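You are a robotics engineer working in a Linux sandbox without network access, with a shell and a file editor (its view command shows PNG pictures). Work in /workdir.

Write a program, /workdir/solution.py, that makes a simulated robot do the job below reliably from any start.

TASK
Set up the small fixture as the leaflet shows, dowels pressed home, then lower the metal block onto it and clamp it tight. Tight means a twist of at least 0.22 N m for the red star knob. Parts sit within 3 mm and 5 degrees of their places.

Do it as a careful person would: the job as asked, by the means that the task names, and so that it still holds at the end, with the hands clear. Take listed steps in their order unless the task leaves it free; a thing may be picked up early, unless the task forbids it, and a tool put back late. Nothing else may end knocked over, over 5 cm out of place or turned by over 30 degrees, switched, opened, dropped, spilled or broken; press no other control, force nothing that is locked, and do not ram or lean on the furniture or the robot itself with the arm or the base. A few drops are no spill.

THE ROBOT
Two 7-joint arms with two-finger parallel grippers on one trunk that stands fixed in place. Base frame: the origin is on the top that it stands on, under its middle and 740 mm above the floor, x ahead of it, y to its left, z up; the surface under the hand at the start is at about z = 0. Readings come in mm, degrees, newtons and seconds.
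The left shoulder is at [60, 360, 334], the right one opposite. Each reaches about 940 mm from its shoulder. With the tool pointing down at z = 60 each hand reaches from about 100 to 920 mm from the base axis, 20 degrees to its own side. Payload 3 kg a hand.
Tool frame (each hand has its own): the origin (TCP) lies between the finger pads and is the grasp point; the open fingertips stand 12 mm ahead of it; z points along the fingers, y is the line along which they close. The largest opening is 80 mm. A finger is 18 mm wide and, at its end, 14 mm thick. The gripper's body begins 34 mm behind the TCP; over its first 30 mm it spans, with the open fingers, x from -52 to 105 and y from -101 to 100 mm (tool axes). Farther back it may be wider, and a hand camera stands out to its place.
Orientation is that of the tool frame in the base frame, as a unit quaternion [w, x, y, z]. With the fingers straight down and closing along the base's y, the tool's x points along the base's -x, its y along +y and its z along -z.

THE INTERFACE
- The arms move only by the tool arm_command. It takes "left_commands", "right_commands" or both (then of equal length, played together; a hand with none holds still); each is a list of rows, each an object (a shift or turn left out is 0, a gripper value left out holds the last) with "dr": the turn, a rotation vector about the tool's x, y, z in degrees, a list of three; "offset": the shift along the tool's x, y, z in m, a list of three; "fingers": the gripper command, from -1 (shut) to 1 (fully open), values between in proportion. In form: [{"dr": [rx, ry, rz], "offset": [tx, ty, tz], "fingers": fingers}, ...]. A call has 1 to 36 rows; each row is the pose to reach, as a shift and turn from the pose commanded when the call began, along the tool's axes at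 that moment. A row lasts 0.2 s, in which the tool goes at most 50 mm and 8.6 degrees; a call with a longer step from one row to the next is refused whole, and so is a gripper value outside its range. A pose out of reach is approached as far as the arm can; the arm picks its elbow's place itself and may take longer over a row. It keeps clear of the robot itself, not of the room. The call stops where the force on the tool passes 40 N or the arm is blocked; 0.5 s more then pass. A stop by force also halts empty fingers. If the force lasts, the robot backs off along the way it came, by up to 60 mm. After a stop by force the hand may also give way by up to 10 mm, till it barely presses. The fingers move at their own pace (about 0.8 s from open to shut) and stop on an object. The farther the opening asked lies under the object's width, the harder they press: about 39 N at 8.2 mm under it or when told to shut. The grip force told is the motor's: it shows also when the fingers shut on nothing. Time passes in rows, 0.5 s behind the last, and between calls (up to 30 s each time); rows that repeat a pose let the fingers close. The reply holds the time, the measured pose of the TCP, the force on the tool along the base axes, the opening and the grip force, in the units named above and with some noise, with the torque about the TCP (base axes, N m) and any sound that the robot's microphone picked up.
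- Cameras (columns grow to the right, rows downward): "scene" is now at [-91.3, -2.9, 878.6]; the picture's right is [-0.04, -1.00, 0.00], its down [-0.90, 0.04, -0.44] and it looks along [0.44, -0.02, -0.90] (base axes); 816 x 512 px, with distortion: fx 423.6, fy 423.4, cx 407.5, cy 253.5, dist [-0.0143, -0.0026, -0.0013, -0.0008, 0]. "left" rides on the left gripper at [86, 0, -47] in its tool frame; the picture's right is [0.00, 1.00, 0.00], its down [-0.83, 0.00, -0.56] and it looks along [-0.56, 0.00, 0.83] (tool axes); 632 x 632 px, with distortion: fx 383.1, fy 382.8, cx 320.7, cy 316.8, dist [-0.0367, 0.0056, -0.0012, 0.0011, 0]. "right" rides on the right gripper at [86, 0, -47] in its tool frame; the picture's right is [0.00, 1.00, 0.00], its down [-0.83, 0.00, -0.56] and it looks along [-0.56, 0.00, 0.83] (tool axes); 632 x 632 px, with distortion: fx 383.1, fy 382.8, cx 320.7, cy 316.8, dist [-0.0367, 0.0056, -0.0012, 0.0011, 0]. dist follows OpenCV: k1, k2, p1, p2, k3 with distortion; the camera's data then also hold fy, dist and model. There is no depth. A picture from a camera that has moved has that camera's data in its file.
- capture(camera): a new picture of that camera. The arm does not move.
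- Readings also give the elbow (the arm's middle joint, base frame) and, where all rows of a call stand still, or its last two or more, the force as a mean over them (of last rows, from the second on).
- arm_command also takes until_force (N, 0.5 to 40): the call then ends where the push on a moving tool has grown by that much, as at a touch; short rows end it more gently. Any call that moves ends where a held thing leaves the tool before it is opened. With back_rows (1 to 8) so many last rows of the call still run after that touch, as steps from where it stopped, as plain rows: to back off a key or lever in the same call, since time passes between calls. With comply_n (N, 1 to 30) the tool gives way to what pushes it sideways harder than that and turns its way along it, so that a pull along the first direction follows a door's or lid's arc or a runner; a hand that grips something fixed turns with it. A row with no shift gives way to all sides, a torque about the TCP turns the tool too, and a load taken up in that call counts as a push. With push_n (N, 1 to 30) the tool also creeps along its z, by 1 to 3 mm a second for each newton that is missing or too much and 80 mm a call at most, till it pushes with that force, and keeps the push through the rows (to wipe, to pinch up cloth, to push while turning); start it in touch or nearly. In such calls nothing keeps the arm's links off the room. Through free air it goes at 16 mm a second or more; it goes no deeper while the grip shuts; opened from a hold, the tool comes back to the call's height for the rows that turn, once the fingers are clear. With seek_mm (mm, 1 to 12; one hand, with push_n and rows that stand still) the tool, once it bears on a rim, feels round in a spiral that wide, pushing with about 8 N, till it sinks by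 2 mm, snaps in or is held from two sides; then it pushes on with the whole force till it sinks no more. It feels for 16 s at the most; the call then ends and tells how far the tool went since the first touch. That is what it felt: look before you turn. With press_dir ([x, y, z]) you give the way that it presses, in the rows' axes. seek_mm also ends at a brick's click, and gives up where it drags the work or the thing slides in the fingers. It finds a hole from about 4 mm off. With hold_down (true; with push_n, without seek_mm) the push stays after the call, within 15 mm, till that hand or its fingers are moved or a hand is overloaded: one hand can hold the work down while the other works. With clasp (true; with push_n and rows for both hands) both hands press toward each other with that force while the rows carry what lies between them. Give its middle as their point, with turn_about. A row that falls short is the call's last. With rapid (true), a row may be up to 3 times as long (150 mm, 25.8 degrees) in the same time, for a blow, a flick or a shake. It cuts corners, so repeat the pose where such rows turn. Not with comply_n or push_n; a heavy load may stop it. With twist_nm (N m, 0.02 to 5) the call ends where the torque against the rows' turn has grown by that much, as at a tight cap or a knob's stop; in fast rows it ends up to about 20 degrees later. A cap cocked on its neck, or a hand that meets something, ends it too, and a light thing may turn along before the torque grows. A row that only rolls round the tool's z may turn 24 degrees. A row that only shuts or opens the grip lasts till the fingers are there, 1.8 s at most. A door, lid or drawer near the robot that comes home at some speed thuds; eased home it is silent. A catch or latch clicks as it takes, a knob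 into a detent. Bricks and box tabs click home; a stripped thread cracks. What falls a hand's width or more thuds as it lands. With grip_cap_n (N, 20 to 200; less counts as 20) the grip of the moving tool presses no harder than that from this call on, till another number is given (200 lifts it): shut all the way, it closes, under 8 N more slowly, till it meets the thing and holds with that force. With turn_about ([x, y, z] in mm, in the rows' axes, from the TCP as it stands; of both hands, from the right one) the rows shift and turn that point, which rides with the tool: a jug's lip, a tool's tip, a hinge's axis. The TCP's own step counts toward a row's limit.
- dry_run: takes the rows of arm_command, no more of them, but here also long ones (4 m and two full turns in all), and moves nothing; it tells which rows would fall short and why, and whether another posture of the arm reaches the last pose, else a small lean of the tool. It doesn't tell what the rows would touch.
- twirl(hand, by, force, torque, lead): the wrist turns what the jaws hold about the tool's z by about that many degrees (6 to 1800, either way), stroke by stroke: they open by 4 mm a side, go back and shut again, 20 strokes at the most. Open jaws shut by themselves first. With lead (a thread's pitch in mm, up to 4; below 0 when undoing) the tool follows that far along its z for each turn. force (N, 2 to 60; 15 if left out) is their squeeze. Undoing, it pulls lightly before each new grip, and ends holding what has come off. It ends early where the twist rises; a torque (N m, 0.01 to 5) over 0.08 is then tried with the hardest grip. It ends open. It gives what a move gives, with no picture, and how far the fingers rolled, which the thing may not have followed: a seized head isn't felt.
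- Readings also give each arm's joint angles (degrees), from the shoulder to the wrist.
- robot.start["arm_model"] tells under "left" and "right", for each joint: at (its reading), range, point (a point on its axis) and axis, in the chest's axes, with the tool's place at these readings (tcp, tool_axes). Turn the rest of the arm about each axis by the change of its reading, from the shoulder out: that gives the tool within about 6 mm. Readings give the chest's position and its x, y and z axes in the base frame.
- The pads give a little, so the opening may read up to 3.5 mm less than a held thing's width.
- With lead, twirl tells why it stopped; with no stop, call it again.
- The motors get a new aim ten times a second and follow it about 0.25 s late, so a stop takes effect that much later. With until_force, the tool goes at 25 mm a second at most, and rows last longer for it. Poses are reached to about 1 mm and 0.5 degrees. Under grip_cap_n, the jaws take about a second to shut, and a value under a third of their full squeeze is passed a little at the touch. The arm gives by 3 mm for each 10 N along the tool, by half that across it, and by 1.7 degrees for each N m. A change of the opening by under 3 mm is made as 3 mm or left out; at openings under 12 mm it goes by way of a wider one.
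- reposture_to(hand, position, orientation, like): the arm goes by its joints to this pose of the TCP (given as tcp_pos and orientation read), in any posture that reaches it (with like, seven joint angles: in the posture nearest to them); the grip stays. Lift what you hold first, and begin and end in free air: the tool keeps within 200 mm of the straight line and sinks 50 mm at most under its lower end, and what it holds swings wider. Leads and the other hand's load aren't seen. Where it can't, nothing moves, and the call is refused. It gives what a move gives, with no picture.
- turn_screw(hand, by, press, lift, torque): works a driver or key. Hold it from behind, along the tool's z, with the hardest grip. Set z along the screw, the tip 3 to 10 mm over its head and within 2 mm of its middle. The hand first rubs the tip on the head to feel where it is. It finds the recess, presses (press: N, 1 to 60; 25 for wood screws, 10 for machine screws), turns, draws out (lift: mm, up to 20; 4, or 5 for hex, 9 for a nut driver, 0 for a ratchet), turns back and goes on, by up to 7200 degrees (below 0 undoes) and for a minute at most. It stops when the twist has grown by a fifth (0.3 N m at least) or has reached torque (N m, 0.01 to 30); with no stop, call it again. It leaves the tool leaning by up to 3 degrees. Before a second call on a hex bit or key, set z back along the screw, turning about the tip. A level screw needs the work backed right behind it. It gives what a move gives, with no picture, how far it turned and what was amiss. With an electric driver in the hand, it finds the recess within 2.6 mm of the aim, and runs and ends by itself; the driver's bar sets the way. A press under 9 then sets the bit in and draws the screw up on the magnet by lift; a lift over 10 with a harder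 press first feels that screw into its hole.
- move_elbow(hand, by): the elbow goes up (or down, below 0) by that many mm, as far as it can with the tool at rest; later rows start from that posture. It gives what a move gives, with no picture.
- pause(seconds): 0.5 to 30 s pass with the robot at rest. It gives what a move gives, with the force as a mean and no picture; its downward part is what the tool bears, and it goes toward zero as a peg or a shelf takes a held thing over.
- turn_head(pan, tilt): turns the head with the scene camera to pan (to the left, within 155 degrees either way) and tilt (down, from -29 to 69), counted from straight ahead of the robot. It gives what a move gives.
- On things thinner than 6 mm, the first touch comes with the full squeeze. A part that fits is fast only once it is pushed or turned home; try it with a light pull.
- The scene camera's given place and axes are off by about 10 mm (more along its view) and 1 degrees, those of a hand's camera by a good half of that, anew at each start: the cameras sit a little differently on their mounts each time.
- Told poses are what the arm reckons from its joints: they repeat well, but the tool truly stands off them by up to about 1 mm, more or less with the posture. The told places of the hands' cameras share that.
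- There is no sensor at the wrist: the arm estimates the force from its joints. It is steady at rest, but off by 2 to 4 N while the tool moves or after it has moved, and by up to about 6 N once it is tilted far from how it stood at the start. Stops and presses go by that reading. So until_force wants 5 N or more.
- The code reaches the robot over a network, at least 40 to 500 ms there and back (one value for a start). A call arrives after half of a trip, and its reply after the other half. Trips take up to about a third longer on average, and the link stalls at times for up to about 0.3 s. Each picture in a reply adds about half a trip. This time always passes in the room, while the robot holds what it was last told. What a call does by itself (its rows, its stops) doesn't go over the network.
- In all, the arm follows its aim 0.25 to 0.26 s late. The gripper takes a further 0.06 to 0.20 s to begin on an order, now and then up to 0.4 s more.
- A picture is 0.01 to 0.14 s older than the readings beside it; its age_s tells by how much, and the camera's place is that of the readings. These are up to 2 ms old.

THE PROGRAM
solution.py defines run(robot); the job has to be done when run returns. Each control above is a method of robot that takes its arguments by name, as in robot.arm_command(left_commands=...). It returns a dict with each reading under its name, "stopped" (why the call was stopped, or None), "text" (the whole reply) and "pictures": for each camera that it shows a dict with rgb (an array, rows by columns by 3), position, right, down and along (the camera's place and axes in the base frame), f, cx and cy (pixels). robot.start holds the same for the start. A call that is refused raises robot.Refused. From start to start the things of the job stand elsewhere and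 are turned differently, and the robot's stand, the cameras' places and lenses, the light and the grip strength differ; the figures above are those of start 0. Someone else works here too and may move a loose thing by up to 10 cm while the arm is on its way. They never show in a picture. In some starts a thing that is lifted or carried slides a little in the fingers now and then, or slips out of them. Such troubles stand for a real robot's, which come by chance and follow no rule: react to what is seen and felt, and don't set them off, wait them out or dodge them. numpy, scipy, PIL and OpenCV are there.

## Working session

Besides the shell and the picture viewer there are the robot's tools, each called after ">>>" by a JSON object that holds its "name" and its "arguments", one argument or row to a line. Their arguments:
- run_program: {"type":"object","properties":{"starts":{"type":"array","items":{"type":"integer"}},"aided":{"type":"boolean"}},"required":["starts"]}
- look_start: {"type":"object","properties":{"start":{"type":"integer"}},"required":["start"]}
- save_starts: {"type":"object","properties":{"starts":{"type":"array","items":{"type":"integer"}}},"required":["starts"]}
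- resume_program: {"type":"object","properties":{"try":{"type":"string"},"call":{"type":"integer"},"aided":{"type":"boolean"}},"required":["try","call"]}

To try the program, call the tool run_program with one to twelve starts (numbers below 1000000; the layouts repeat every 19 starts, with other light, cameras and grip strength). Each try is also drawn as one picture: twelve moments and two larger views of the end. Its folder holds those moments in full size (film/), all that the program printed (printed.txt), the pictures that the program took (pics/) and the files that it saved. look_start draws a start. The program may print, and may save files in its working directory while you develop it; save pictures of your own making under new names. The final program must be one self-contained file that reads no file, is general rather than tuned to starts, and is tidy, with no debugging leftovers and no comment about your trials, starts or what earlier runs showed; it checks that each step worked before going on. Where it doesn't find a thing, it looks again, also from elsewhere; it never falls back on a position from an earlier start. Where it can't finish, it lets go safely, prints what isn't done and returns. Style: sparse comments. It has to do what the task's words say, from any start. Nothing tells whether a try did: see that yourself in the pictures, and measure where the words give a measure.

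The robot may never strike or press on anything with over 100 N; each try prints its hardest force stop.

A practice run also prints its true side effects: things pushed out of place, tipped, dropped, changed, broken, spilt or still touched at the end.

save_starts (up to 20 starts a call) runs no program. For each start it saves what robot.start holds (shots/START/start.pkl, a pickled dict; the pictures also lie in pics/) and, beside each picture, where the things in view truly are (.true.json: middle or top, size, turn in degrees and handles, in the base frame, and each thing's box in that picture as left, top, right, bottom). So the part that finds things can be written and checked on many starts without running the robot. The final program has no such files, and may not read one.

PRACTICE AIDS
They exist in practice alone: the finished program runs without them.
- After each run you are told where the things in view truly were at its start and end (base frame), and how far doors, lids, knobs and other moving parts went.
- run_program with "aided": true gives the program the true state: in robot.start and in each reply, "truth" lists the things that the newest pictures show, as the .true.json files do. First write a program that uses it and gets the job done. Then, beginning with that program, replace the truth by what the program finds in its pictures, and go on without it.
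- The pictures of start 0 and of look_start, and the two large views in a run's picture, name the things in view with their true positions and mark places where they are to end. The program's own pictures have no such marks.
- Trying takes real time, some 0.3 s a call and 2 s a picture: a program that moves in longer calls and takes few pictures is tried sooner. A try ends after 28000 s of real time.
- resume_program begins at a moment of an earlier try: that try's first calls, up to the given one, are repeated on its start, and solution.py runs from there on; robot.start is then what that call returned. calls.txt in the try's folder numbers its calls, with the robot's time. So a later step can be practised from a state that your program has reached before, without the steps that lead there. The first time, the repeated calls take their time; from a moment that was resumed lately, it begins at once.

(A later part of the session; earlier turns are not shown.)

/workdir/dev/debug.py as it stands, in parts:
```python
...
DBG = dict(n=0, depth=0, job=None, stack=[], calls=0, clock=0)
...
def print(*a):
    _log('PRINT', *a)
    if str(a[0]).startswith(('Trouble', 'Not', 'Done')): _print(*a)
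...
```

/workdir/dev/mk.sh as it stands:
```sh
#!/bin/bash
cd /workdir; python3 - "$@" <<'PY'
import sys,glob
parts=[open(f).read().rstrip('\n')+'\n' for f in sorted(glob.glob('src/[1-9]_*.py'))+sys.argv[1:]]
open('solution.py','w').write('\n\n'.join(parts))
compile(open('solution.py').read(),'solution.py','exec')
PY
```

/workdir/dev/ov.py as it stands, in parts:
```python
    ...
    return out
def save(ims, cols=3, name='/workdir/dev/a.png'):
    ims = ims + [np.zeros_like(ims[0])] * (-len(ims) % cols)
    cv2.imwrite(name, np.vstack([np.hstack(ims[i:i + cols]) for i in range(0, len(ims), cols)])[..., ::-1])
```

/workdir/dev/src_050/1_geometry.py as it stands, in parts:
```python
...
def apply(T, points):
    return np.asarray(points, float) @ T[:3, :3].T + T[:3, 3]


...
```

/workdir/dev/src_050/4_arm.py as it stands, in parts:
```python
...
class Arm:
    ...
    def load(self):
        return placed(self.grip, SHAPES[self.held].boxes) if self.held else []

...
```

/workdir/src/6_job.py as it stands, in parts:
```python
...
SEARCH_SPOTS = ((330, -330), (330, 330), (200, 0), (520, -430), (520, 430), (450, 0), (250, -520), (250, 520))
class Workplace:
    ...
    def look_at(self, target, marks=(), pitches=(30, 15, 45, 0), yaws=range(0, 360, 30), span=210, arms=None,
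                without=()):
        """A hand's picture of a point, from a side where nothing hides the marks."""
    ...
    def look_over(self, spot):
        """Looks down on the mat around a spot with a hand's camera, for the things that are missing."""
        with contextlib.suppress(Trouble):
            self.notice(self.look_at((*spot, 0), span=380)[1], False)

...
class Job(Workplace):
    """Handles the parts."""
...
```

```bash
cd /workdir; cat > dev/t77.py <<'E'
import json,glob,sys,numpy as np
r=sys.argv[1]
calls={int(l.split()[0]):l.split()[1] for l in open(f'/workdir/runs/{r}/calls.txt')}
fs=sorted(glob.glob(f'/workdir/runs/{r}/pics/*.json'),key=lambda f:int(f.split('/')[-1].split('_')[0]))
out=[]
for f in fs:
    n,cam=f.split('/')[-1][:-5].split('_'); d=json.load(open(f))
    if cam=='scene': out.append(f'\n{n} S t{calls.get(int(n),0)}:')
    else:
        p,a=np.array(d['position']),np.array(d['along']); q=p+a*(8-p[2])/a[2]
        out.append(f'{n}{cam[0]}({q[0]:.0f},{q[1]:.0f} h{p[2]:.0f})')
print(' '.join(out))
E
python3 dev/t77.py 051_start2010; python3 dev/t77.py 051_start2008; ls runs/052*/*.st
```

```text
000l(778,338 h379) 
000 S t0: 000r(754,-156 h391) 
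013 S t23.9: 019l(372,44 h291) 023l(370,44 h275) 028l(370,42 h226) 032l(368,44 h275) 041r(357,50 h290) 045r(358,50 h275) 051r(356,52 h225) 055r(357,52 h275) 
061 S t108.0: 066l(291,330 h219) 073l(292,370 h158) 
080 S t139.5: 086l(205,318 h320) 092l(197,322 h228) 096l(197,316 h226) 104l(295,339 h319) 110l(283,341 h226) 114l(284,333 h228) 124r(148,322 h228) 128r(143,312 h228) 139l(158,333 h197) 
144 S t351.3: 148l(208,325 h215) 170l(207,338 h158) 175l(207,332 h108) 
189 S t454.5: 194l(208,326 h320) 199l(197,329 h227) 204l(198,322 h227) 
209 S t493.1: 213l(227,315 h215) 219l(225,330 h158) 223l(226,325 h108) 229l(326,67 h192) 236l(326,83 h208) 
241 S t537.4: 246l(390,381 h215) 252l(377,356 h154) 256l(377,357 h104) 
267 S t587.6: 272l(407,364 h379) 283r(173,373 h198) 294l(152,374 h198) 298l(147,365 h198) 304l(295,427 h236) 309l(283,432 h169) 313l(281,422 h169) 318l(399,385 h220) 322l(397,389 h220) 328l(391,384 h195) 336r(397,82 h200) 340r(390,88 h225) 346r(386,78 h199) 351r(397,19 h199) 355r(389,22 h199) 364l(389,11 h226) 368l(458,50 h225) 374r(454,60 h201) 381l(454,44 h199) 388r(336,49 h170) 394r(322,50 h225) 410l(321,48 h226) 418r(331,-332 h379) 424l(330,331 h378) 428l(202,2 h379) 436r(519,-430 h379) 442l(522,430 h380) 446l(450,2 h379) 452r(250,-519 h380) 458l(251,519 h380) 
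464 S t997.5: 468l(406,365 h380) 472l(292,424 h236) 477l(281,427 h170) 481l(280,420 h169) 494r(175,383 h198) 504l(151,377 h198) 508l(145,364 h197) 517r(186,-378 h195) 522r(170,-384 h198) 526r(164,-395 h198) 531r(397,82 h200) 535r(389,88 h225) 539r(386,78 h199) 544r(397,19 h199) 548r(389,21 h199) 557l(390,11 h225) 561l(459,50 h225) 568r(448,60 h201) 574l(453,40 h200) 582r(336,48 h170) 587r(320,50 h225) 603l(322,48 h224) 611r(328,-332 h381) 617l(331,330 h379) 621l(199,2 h380) 643r(44,-270 h195) 647r(48,-277 h193) 657r(63,-273 h195) 
665 S t1475.8: 
668 S t1488.2: 673r(46,-285 h195) 677r(56,-287 h196) 687r(69,-285 h196) 
695 S t1547.8: 
698 S t1560.5: 703r(50,-284 h195) 707r(52,-293 h195) 717r(69,-285 h195) 
724 S t1626.1: 
727 S t1639.3: 734r(46,-289 h195) 738r(47,-294 h195) 748r(60,-288 h196) 
755 S t1719.4: 
758 S t1734.9: 763r(46,-289 h194) 767r(54,-295 h193) 777r(63,-290 h194) 
784 S t1799.3: 
787 S t1811.6: 792r(48,-290 h194) 796r(52,-296 h193) 806r(68,-293 h194) 
813 S t1883.3: 
816 S t1898.7: 821r(47,-291 h195) 825r(51,-293 h194) 835r(66,-295 h194) 
845 S t0: 850r(43,-291 h196) 854r(52,-300 h196) 864r(69,-294 h197) 
871 S t0:
000l(678,59 h423) 
000 S t0: 000r(698,-442 h372) 
013 S t24.1: 020l(275,-119 h290) 025l(274,-117 h275) 030l(273,-120 h226) 034l(272,-119 h274) 043r(255,-100 h289) 047r(257,-100 h275) 053r(253,-99 h274) 058r(257,-98 h248) 063r(329,-330 h379) 
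067 S t123.8: 073l(160,112 h220) 085r(148,92 h113) 090r(164,124 h61) 
103 S t210.8: 109l(162,113 h319) 120r(151,116 h268) 130l(161,113 h320) 
135 S t282.8: 141r(177,105 h219) 149r(165,86 h110) 153r(184,115 h61) 
169 S t367.6: 174l(177,104 h320) 184r(168,107 h268) 189r(170,102 h268) 
194 S t423.1: 199r(190,100 h219) 210l(171,73 h158) 215l(177,77 h109) 
224 S t493.3: 229r(192,103 h304) 233r(182,100 h267) 238r(185,97 h268) 
244 S t532.1: 249r(190,100 h219) 260l(172,73 h158) 264l(177,77 h108) 
276 S t591.1: 281r(191,104 h304) 285r(183,102 h269) 289r(181,97 h268) 296r(215,69 h118) 300r(229,102 h69) 
312 S t663.6: 317l(401,314 h304) 321l(397,321 h268) 326l(393,310 h268) 
330 S t706.1: 334l(400,320 h218) 340l(389,299 h151) 344l(389,297 h101) 351l(226,-82 h186) 358l(226,-75 h197) 
362 S t772.8: 367l(360,195 h214) 376r(357,197 h78) 381r(427,173 h28) 386r(223,-182 h213) 393r(225,-186 h225) 
425 S t928.3: 431r(379,-56 h208) 445l(350,-59 h129) 449l(331,-62 h80) 
458 S t1003.1: 464l(379,-53 h222) 469l(370,-51 h196) 474l(378,-60 h196) 
481 S t1046.8: 486r(377,-55 h206) 500r(355,-51 h130) 505r(335,-46 h79) 
516 S t1124.4: 520l(400,280 h219) 526l(365,286 h154) 530l(368,287 h105) 
540 S t1163.2: 545l(407,160 h379) 555r(169,407 h199) 563l(157,395 h198) 568l(152,377 h198) 573l(315,471 h236) 577l(312,473 h236) 582l(302,467 h169) 586l(405,277 h223) 591l(395,281 h197) 595l(393,278 h196) 599l(295,-70 h198) 609r(287,-64 h236) 617l(288,-74 h200) 632l(225,-83 h201) 636l(226,-78 h151) 
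647 S t1443.9: 
648 S t1446.3: 654l(299,-103 h209) 659l(273,-89 h209) 664l(291,-107 h210) 668l(294,-71 h199) 678r(288,-63 h236) 687l(288,-75 h199) 
694 S t1545.4: 699l(300,-100 h208) 704l(275,-95 h207) 709l(290,-112 h207) 717r(306,-469 h235) 722r(292,-464 h169) 727r(302,-470 h236) 
734 S t1636.1: 739l(302,-100 h208) 744l(277,-95 h207) 749l(294,-112 h206) 757r(289,-436 h235) 762r(278,-433 h170) 767r(287,-438 h236) 
775 S t1739.3: 780l(303,-102 h207) 785l(279,-97 h206) 790l(279,-107 h207) 797r(142,-376 h199) 802r(125,-376 h198) 806r(125,-389 h198) 
823 S t1834.0: 830r(169,-366 h202) 834r(147,-373 h203) 838r(139,-388 h202) 
845 S t1880.1: 849l(360,359 h322) 853l(354,366 h271) 858l(352,355 h271) 
862 S t1927.3: 866l(359,359 h218) 872l(348,360 h151) 876l(346,359 h100) 882l(226,-94 h186) 889l(224,-83 h201) 
893 S t2000.5: 897r(180,-395 h221) 
902 S t2014.3: 914r(193,-373 h194) 919r(177,-378 h195) 923r(173,-388 h195) 
930 S t2069.0: 936r(176,-367 h205) 940r(151,-374 h202) 944r(148,-392 h202) 
951 S t2125.1: 957r(172,-377 h197) 961r(163,-382 h196) 965r(159,-390 h196) 970r(245,-386 h237) 981l(234,-392 h171) 988r(248,-369 h197) 
994 S t2207.0: 1000r(193,-367 h200) 1004r(167,-376 h202) 1008r(166,-394 h202) 
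1015 S t2258.6: 1021r(186,-363 h203) 1026r(162,-374 h202) 1030r(155,-392 h202) 
1039 S t2311.8: 1045r(181,-368 h205) 1049r(158,-374 h204) 1053r(153,-392 h203) 
1060 S t0: 1066r(176,-367 h203) 1071r(151,-374 h203) 1075r(148,-392 h202) 1079r(141,-370 h198) 1083r(128,-376 h199) 1087r(121,-388 h198)
runs/052_start2008/state_block_311.st
runs/052_start2008/state_knob_411.st
runs/052_start2008/state_knob_440.st
runs/052_start2008/state_knob_608.st
runs/052_start2008/state_knob_689.st
runs/052_start2008/state_plate_52.st
runs/052_start2008/state_strap_377.st
runs/052_start2008/state_thick_152.st
runs/052_start2008/state_thick_186.st
runs/052_start2008/state_thin_93.st
runs/052_start2010/state_block_263.st
runs/052_start2010/state_knob_337.st
runs/052_start2010/state_plate_46.st
runs/052_start2010/state_strap_297.st
runs/052_start2010/state_thick_133.st
runs/052_start2010/state_thick_191.st
runs/052_start2010/state_thin_76.st
```

```bash
cd /workdir; cat > dev/sheet.py <<'E'
import sys,glob,cv2,numpy as np
r=sys.argv[1]; ims=[]
for n in sys.argv[2:]:
    f,=glob.glob(f'/workdir/runs/{r}/pics/{int(n):03d}_*.png'); im=cv2.imread(f)
    im=(255*(im/255.)**0.75).astype(np.uint8)
    if im.shape[1]>im.shape[0]: im=im[:,152:664]
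    im=cv2.resize(im,(480,480),interpolation=cv2.INTER_AREA); cv2.putText(im,n,(5,20),0,0.7,(0,255,255),2); ims.append(im)
ims+=[0*ims[0]]*(-len(ims)%4)
cv2.imwrite('/workdir/dev/a.png',np.vstack([np.hstack(ims[i:i+4]) for i in range(0,len(ims),4)]))
E
python3 dev/sheet.py 051_start2010 267 272 283 304 318 322 328 464 643 647 657 665
```

```text
(no output)
```

View /workdir/dev/a.png

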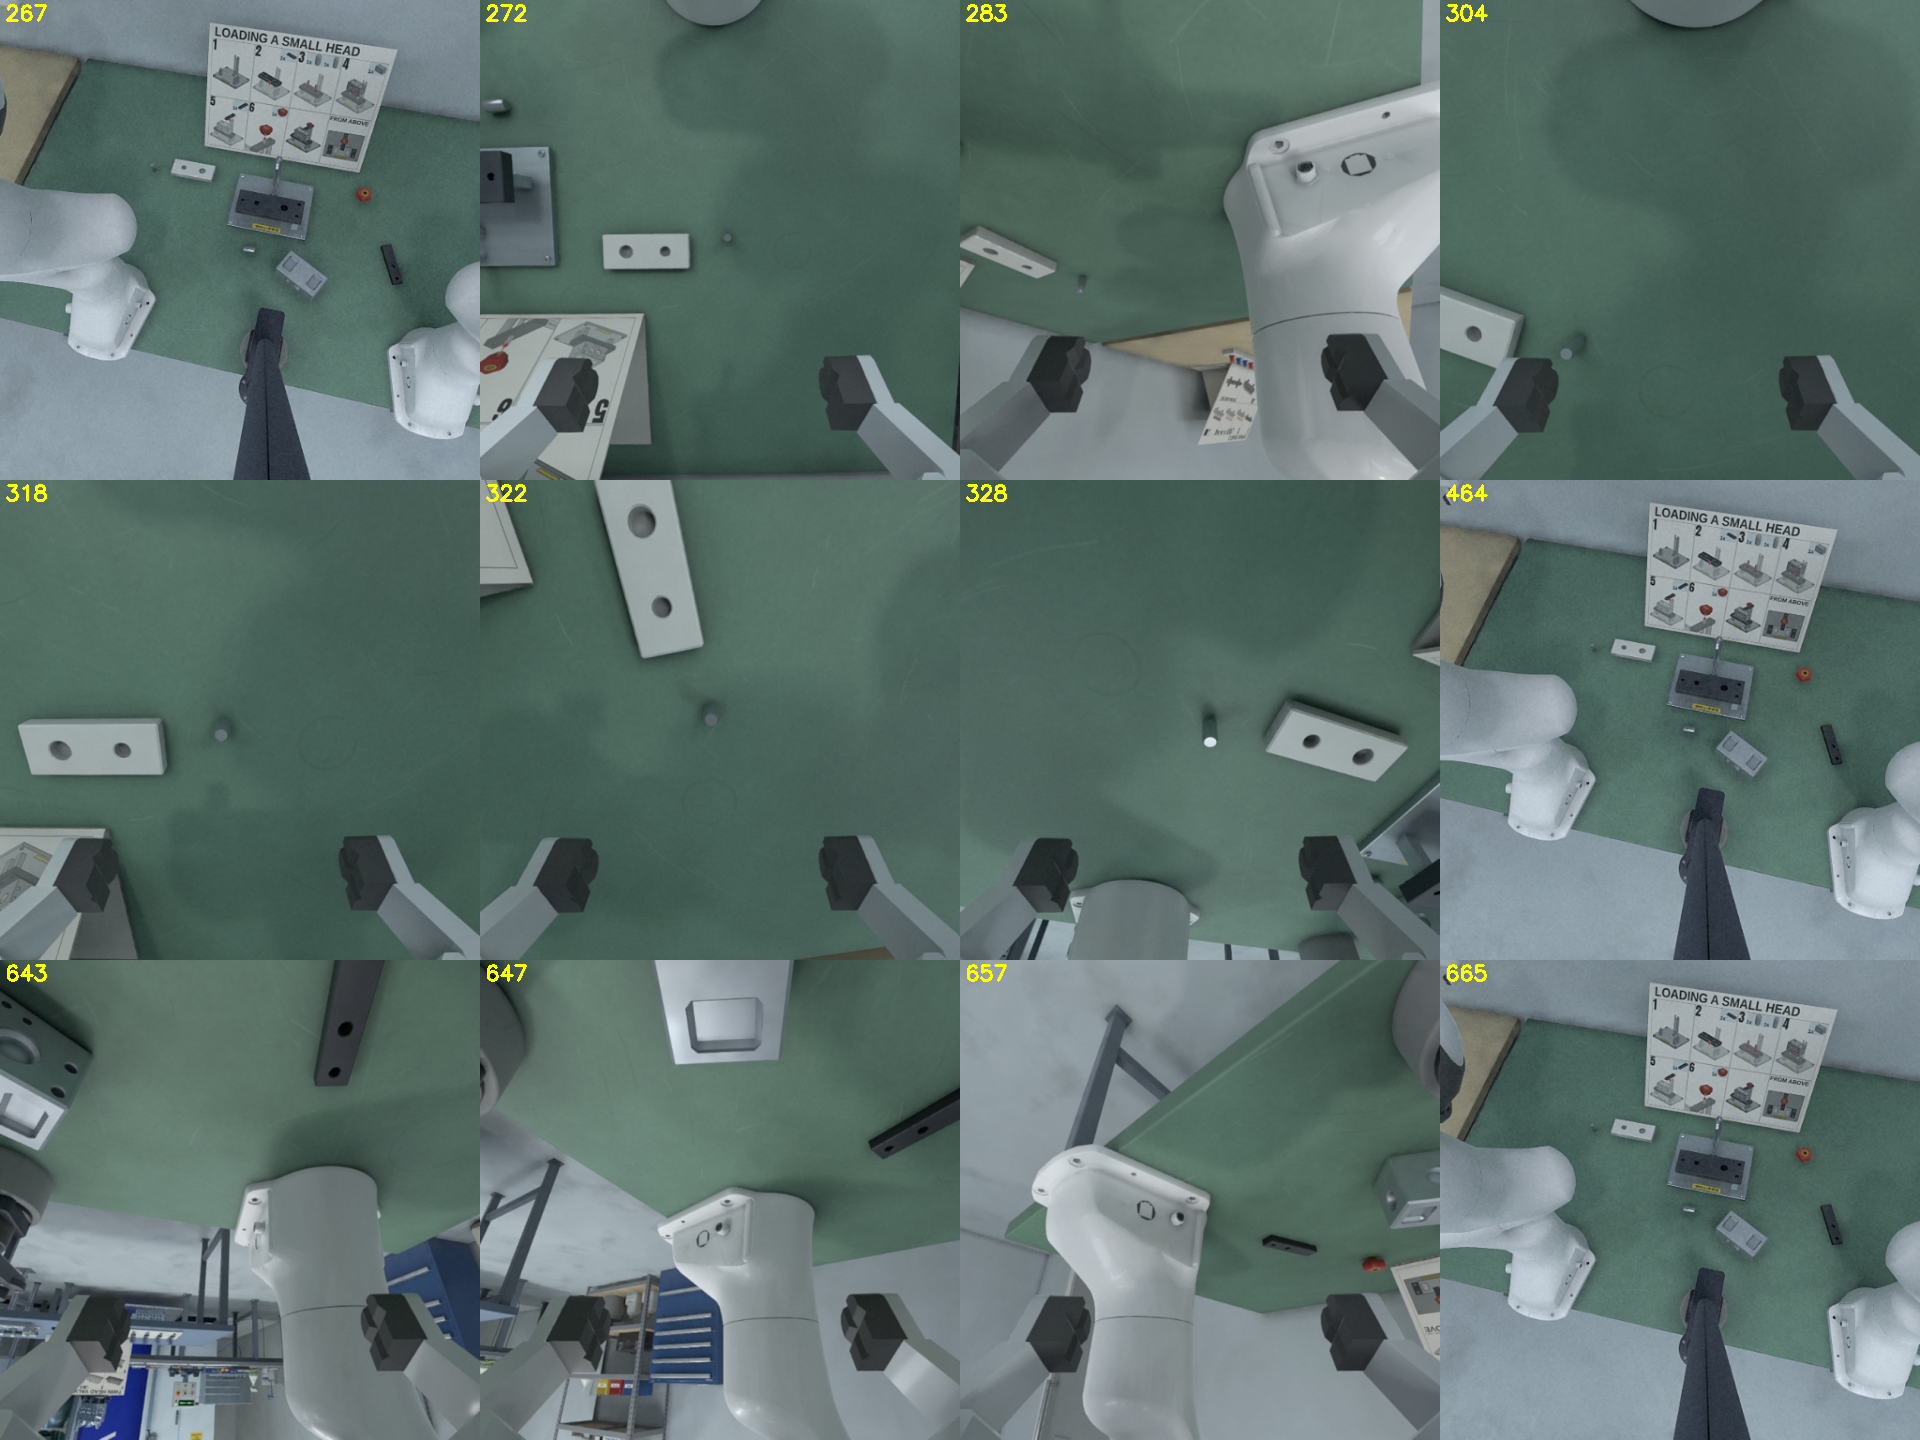

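```bash
cd /workdir; python3 dev/sheet.py 051_start2008 540 599 617 636 654 659 699 704 780 797 830 845 866 882 897 914
```

```text
(no output)
```

View /workdir/dev/a.png

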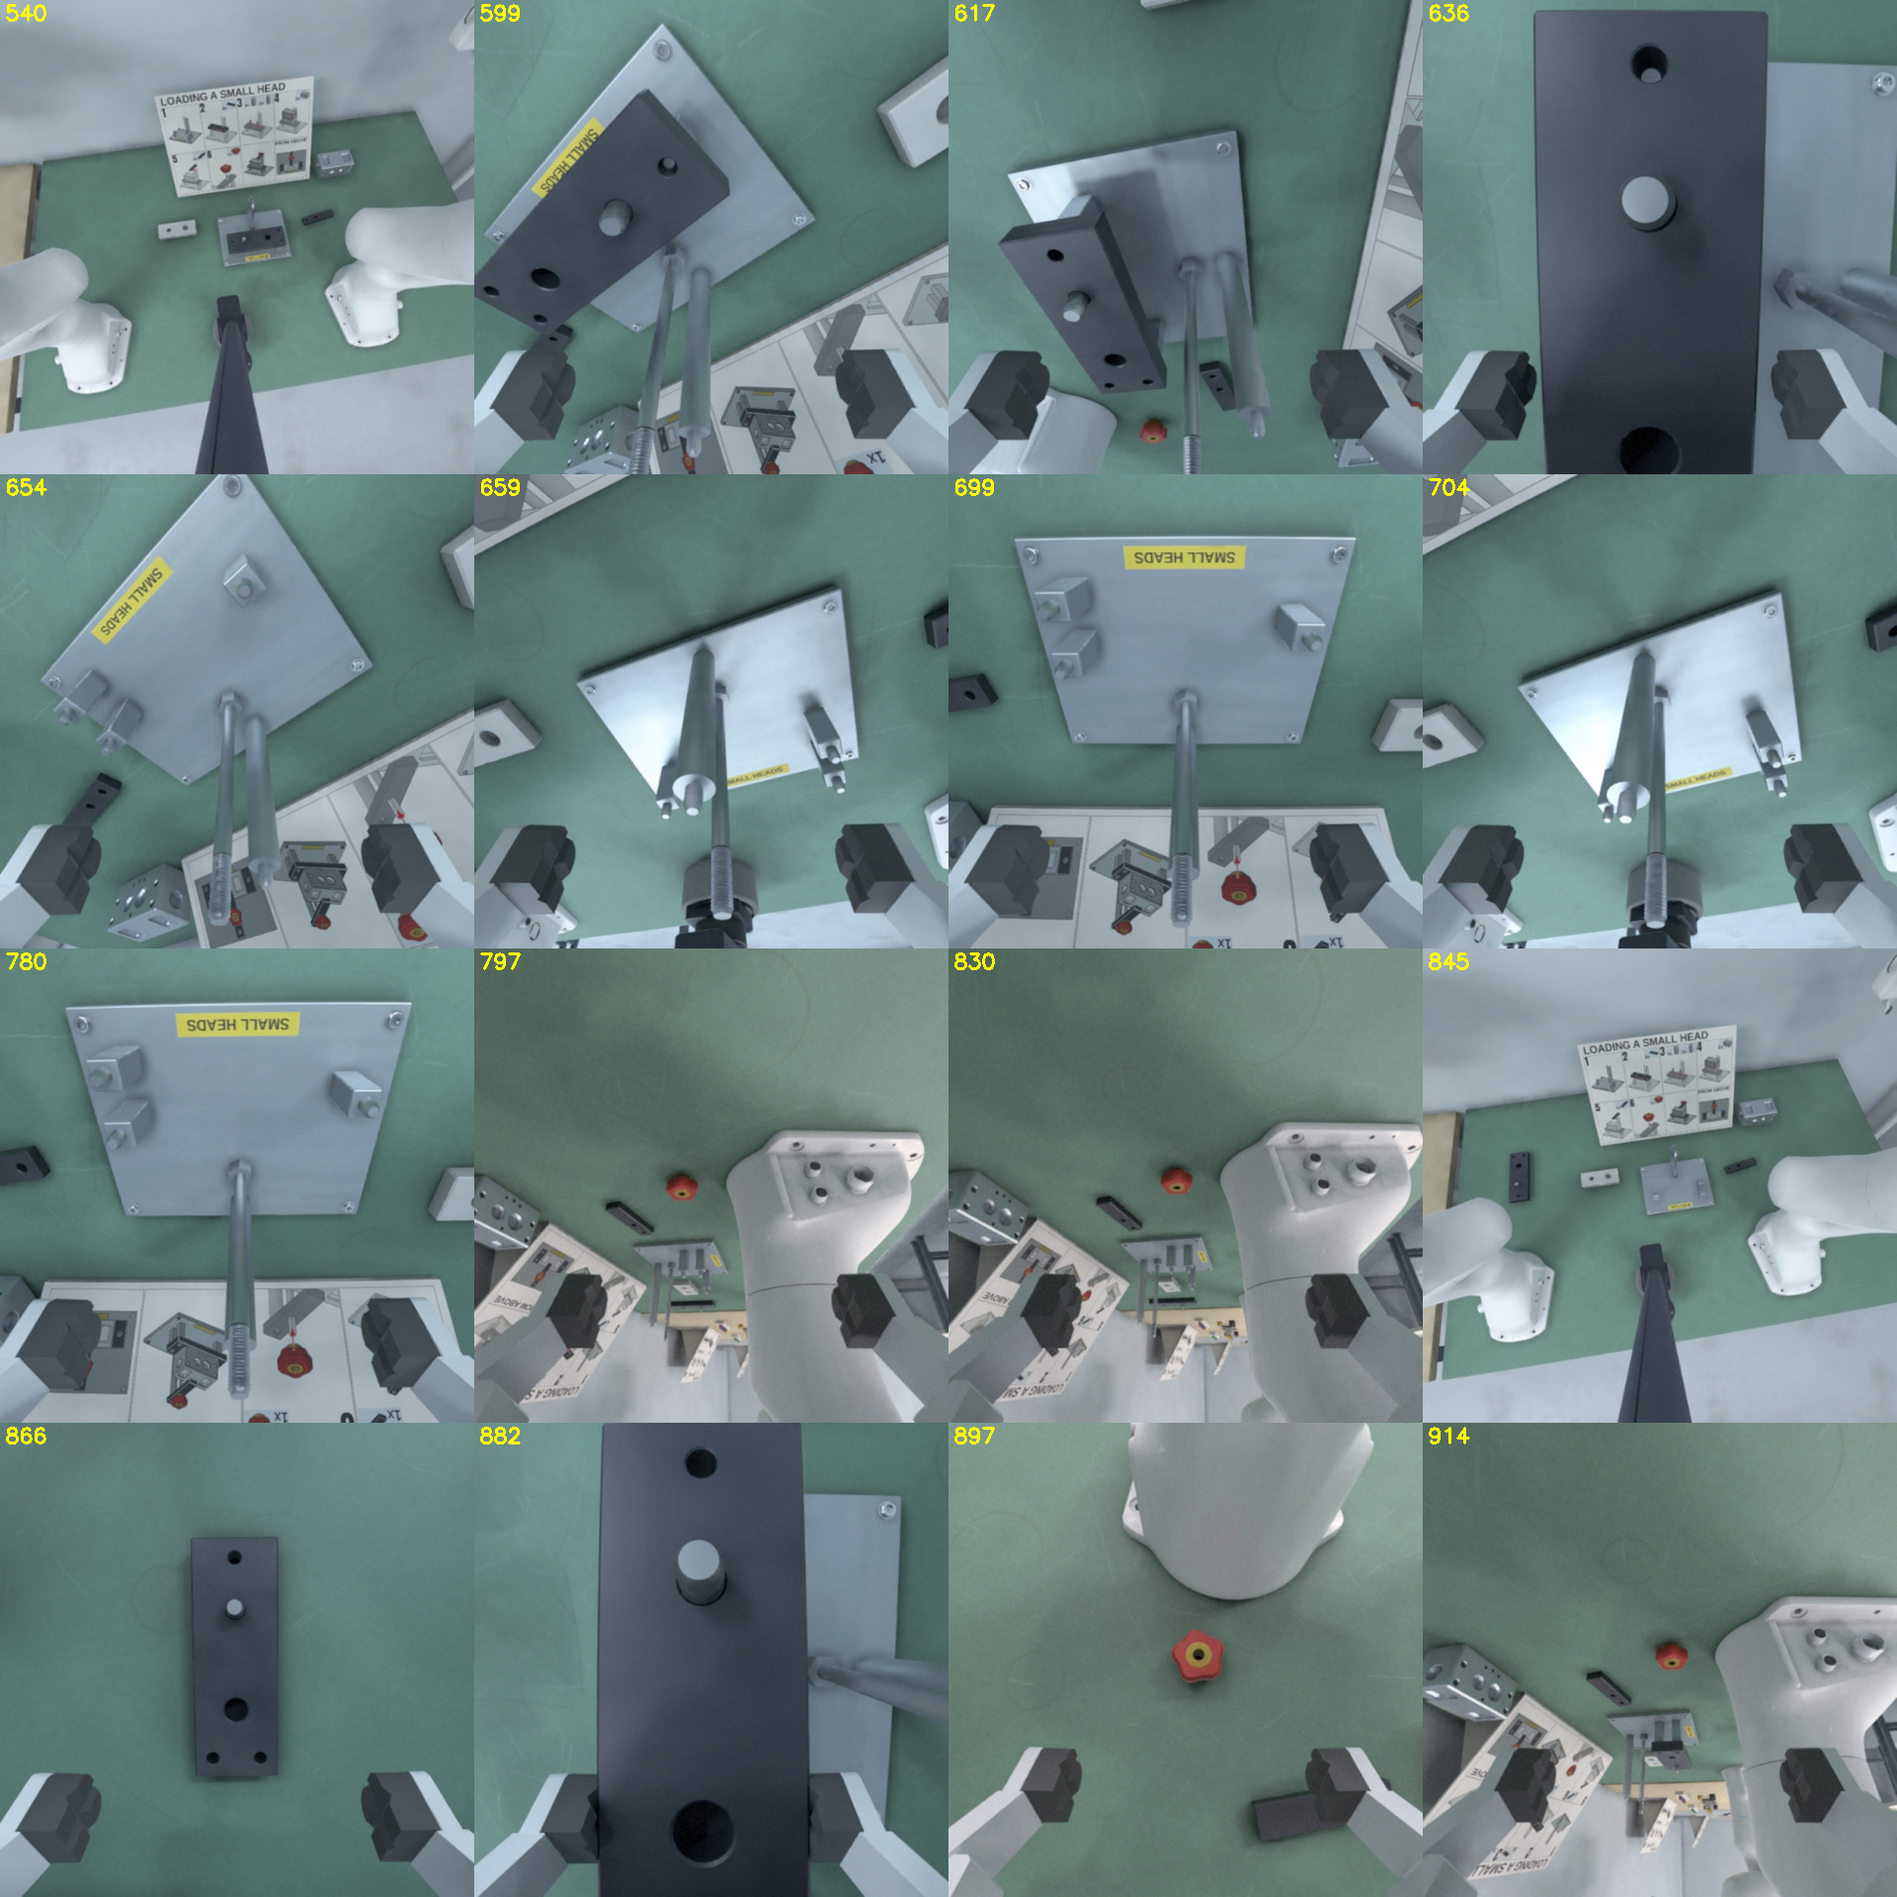

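```bash
cd /workdir; python3 dev/sheet.py 051_start2008 516 520 530 545 555 563 568 573 582 586 591 595; sed -n 528,541p runs/051_start2008/calls.txt
```

```text
528 1140.1 s dry_run
529 1143.9 s arm_command
530 1144.1 s capture
531 1144.5 s dry_run
532 1144.7 s dry_run
533 1150.3 s arm_command
534 1154.8 s arm_command
535 1154.9 s capture
536 1156.2 s dry_run
537 1156.4 s dry_run
538 1162.6 s arm_command
539 1162.8 s capture
540 1163.2 s dry_run
541 1163.4 s dry_run
```

View /workdir/dev/a.png

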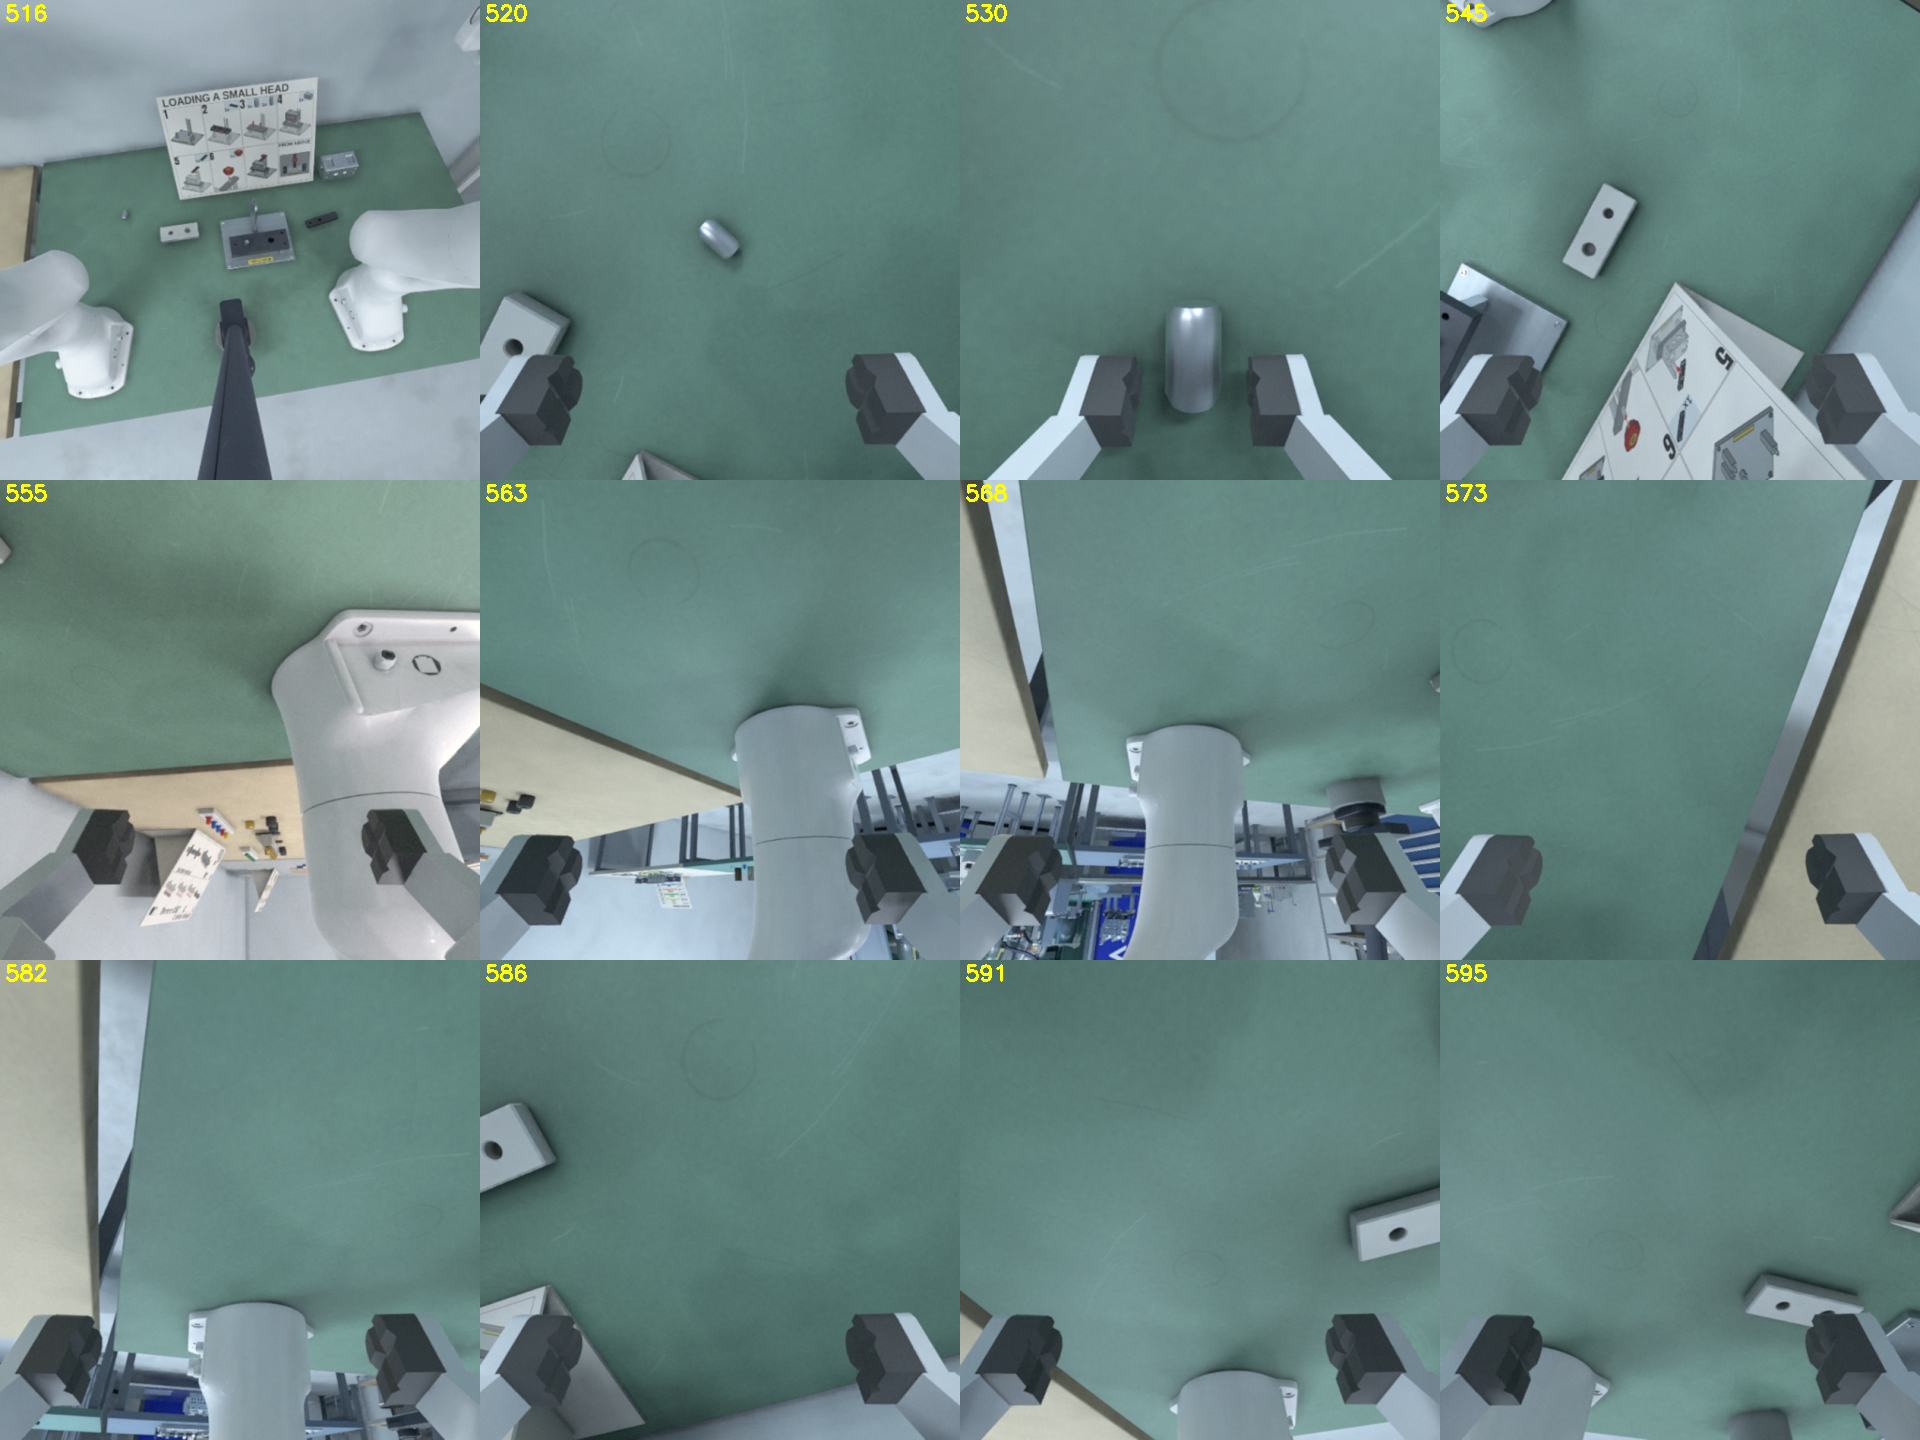

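```bash
cd /workdir; cat > dev/t77.py <<'E'
import json,glob,sys,numpy as np
r=sys.argv[1]
caps=[l.split()[:2] for l in open(f'/workdir/runs/{r}/calls.txt') if 'capture' in l]
fs=[f for f in sorted(glob.glob(f'/workdir/runs/{r}/pics/*.json'),key=lambda f:int(f.split('/')[-1].split('_')[0])) if '/000_' not in f]
print(len(caps),len(fs))
out=[]
for f,(c,t) in zip(fs,caps):
    n,cam=f.split('/')[-1][:-5].split('_'); d=json.load(open(f))
    if cam=='scene': out.append(f'\n{n} S call {c} t{t}:')
    else:
        p,a=np.array(d['position']),np.array(d['along']); q=p+a*(8-p[2])/a[2]
        out.append(f'{n}{cam[0]}({q[0]:.0f},{q[1]:.0f})')
print(' '.join(out))
E
python3 dev/t77.py 051_start2008 | cut -c1-120 | sed -n 12,19p;  python3 dev/t77.py 051_start2010 | cut -c1-120 | sed -n 7,11p; sed -n 512,528p runs/051_start2008/calls.txt
cat > dev/probe.py <<'E'
def _probe(self):
    st = pickle.load(open('/workdir/runs/052_start2008/state_thick_152.st', 'rb'))
    self.things, self.members, self.scene_shift = st['things'], st['members'], st['scene_shift']
    for a, (m, f) in zip(self.arms, st['arms']): a.mount, a.fixture = m, f
    DBG['part'] = 'thick'
    L = self.things['leaflet']
    for target, yaws in (((90, 150, 0), (80, 90, 100)), ((90, 0, 0), (80, 90, 100)), ((90, -150, 0), (-80, -90, -100)), ((90, 0, 0), (-80, -90, -100))):
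        for pitches, span in (((-12, -20, -24), 300), ((-20, -24, -30), 400)):
            try:
                arm, v = self.look_at(apply(L, target), (), pitches, yaws, span)
            except Trouble as e: _print(e)
    for s in SEARCH_SPOTS: self.look_over(s)
Job.work = _probe
E
dev/mk.sh dev/debug.py dev/probe.py
```

```text
312 S call 274 t587.4: 317l(401,314) 321l(397,321) 326l(393,310) 
330 S call 291 t625.4: 334l(400,320) 340l(389,299) 344l(389,297) 351l(226,-82) 358l(226,-75) 
362 S call 322 t686.8: 367l(360,195) 376r(357,197) 381r(427,173) 386r(223,-182) 393r(225,-186) 
425 S call 382 t815.5: 431r(379,-56) 445l(350,-59) 449l(331,-62) 
458 S call 414 t903.2: 464l(379,-53) 469l(370,-51) 474l(378,-60) 
481 S call 436 t952.8: 486r(377,-55) 500r(355,-51) 505r(335,-46) 
516 S call 470 t1030.0: 520l(400,280) 526l(365,286) 530l(368,287) 
540 S call 494 t1069.8: 545l(407,160) 555r(169,407) 563l(157,395) 568l(152,377) 573l(315,471) 577l(312,473) 582l(302,467
189 S call 162 t378.8: 194l(208,326) 199l(197,329) 204l(198,322) 
209 S call 180 t439.8: 213l(227,315) 219l(225,330) 223l(226,325) 229l(326,67) 236l(326,83) 
241 S call 210 t493.2: 246l(390,381) 252l(377,356) 256l(377,357) 
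267 S call 235 t529.5: 272l(407,364) 283r(173,373) 294l(152,374) 298l(147,365) 304l(295,427) 309l(283,432) 313l(281,422)
464 S call 422 t918.6: 468l(406,365) 472l(292,424) 477l(281,427) 481l(280,420) 494r(175,383) 504l(151,377) 508l(145,364)
512 1114.3 s arm_command
513 1114.6 s dry_run
514 1114.8 s dry_run
515 1120.6 s arm_command
516 1124.4 s arm_command
517 1124.5 s capture
518 1124.8 s dry_run
519 1125.0 s dry_run
520 1129.5 s arm_command
521 1129.6 s capture
522 1131.1 s dry_run
523 1131.3 s dry_run
524 1137.0 s arm_command
525 1139.4 s arm_command
526 1139.6 s capture
527 1139.9 s dry_run
528 1140.1 s dry_run
```

```bash
cd /workdir; ls; ls src dev | head -150; wc -l src/*.py
```

```text
dev
pics
runs
shots
solution.py
src
start0
dev:
a.png
b.png
b1.txt
b2.txt
b_new.txt
b_old.txt
ba.py
ba2.py
ba3.py
ba_005_start0.pkl
ba_005_start2.pkl
base0.py
bench.py
c.png
debug.py
ed.py
exp1.py
exp10.py
exp2.py
exp2a.py
exp4.py
exp5.py
exp6.py
exp7.py
exp8.py
exp9.py
exp_common.py
final_051.py
geo.py
kin.py
knobs.pkl
lg.sh
lib.py
listtruth.py
m0.png
m12.png
m16.png
m4.png
m8.png
mk.sh
mont.py
off.py
ov.py
probe.py
resume.txt
sheet.py
src_018
src_022
src_024
src_026
src_031b
src_035
src_038
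src_039
src_040
src_045
src_047
src_048
src_050
sum.sh
sw.pkl
t1.py
t10.py
t11.py
t12.py
t13.py
t14.py
t15.py
t16.py
t17.py
t18.py
t19.py
t2.py
t20.py
t21.py
t22.py
t23.py
t24.py
t25.py
t26.py
t27.py
t28.py
t29.py
t3.py
t30.py
t31.py
t32.py
t33.py
t34.py
t35.py
t36.py
t37.py
t38.py
t39.py
t4.py
t40.py
t41.py
t42.py
t43.py
t44.py
t45.py
t46.py
t47.py
t48.py
t49.py
t5.py
t50.py
t6.py
t60.py
t61.py
t62.py
t63.py
t64.py
t65.py
t66.py
t67.py
t68.py
t7.py
t70.py
t71.py
t72.py
t73.py
t74.py
t75.py
t76.py
t77.py
t8.py
t9.py
vis.py
w71.pkl
w74.pkl

src:
1_geometry.py
2_camera.py
3_search.py
4_arm.py
5_plan.py
6_job.py
   304 src/1_geometry.py
   140 src/2_camera.py
   282 src/3_search.py
   211 src/4_arm.py
   246 src/5_plan.py
   784 src/6_job.py
  1967 total
```

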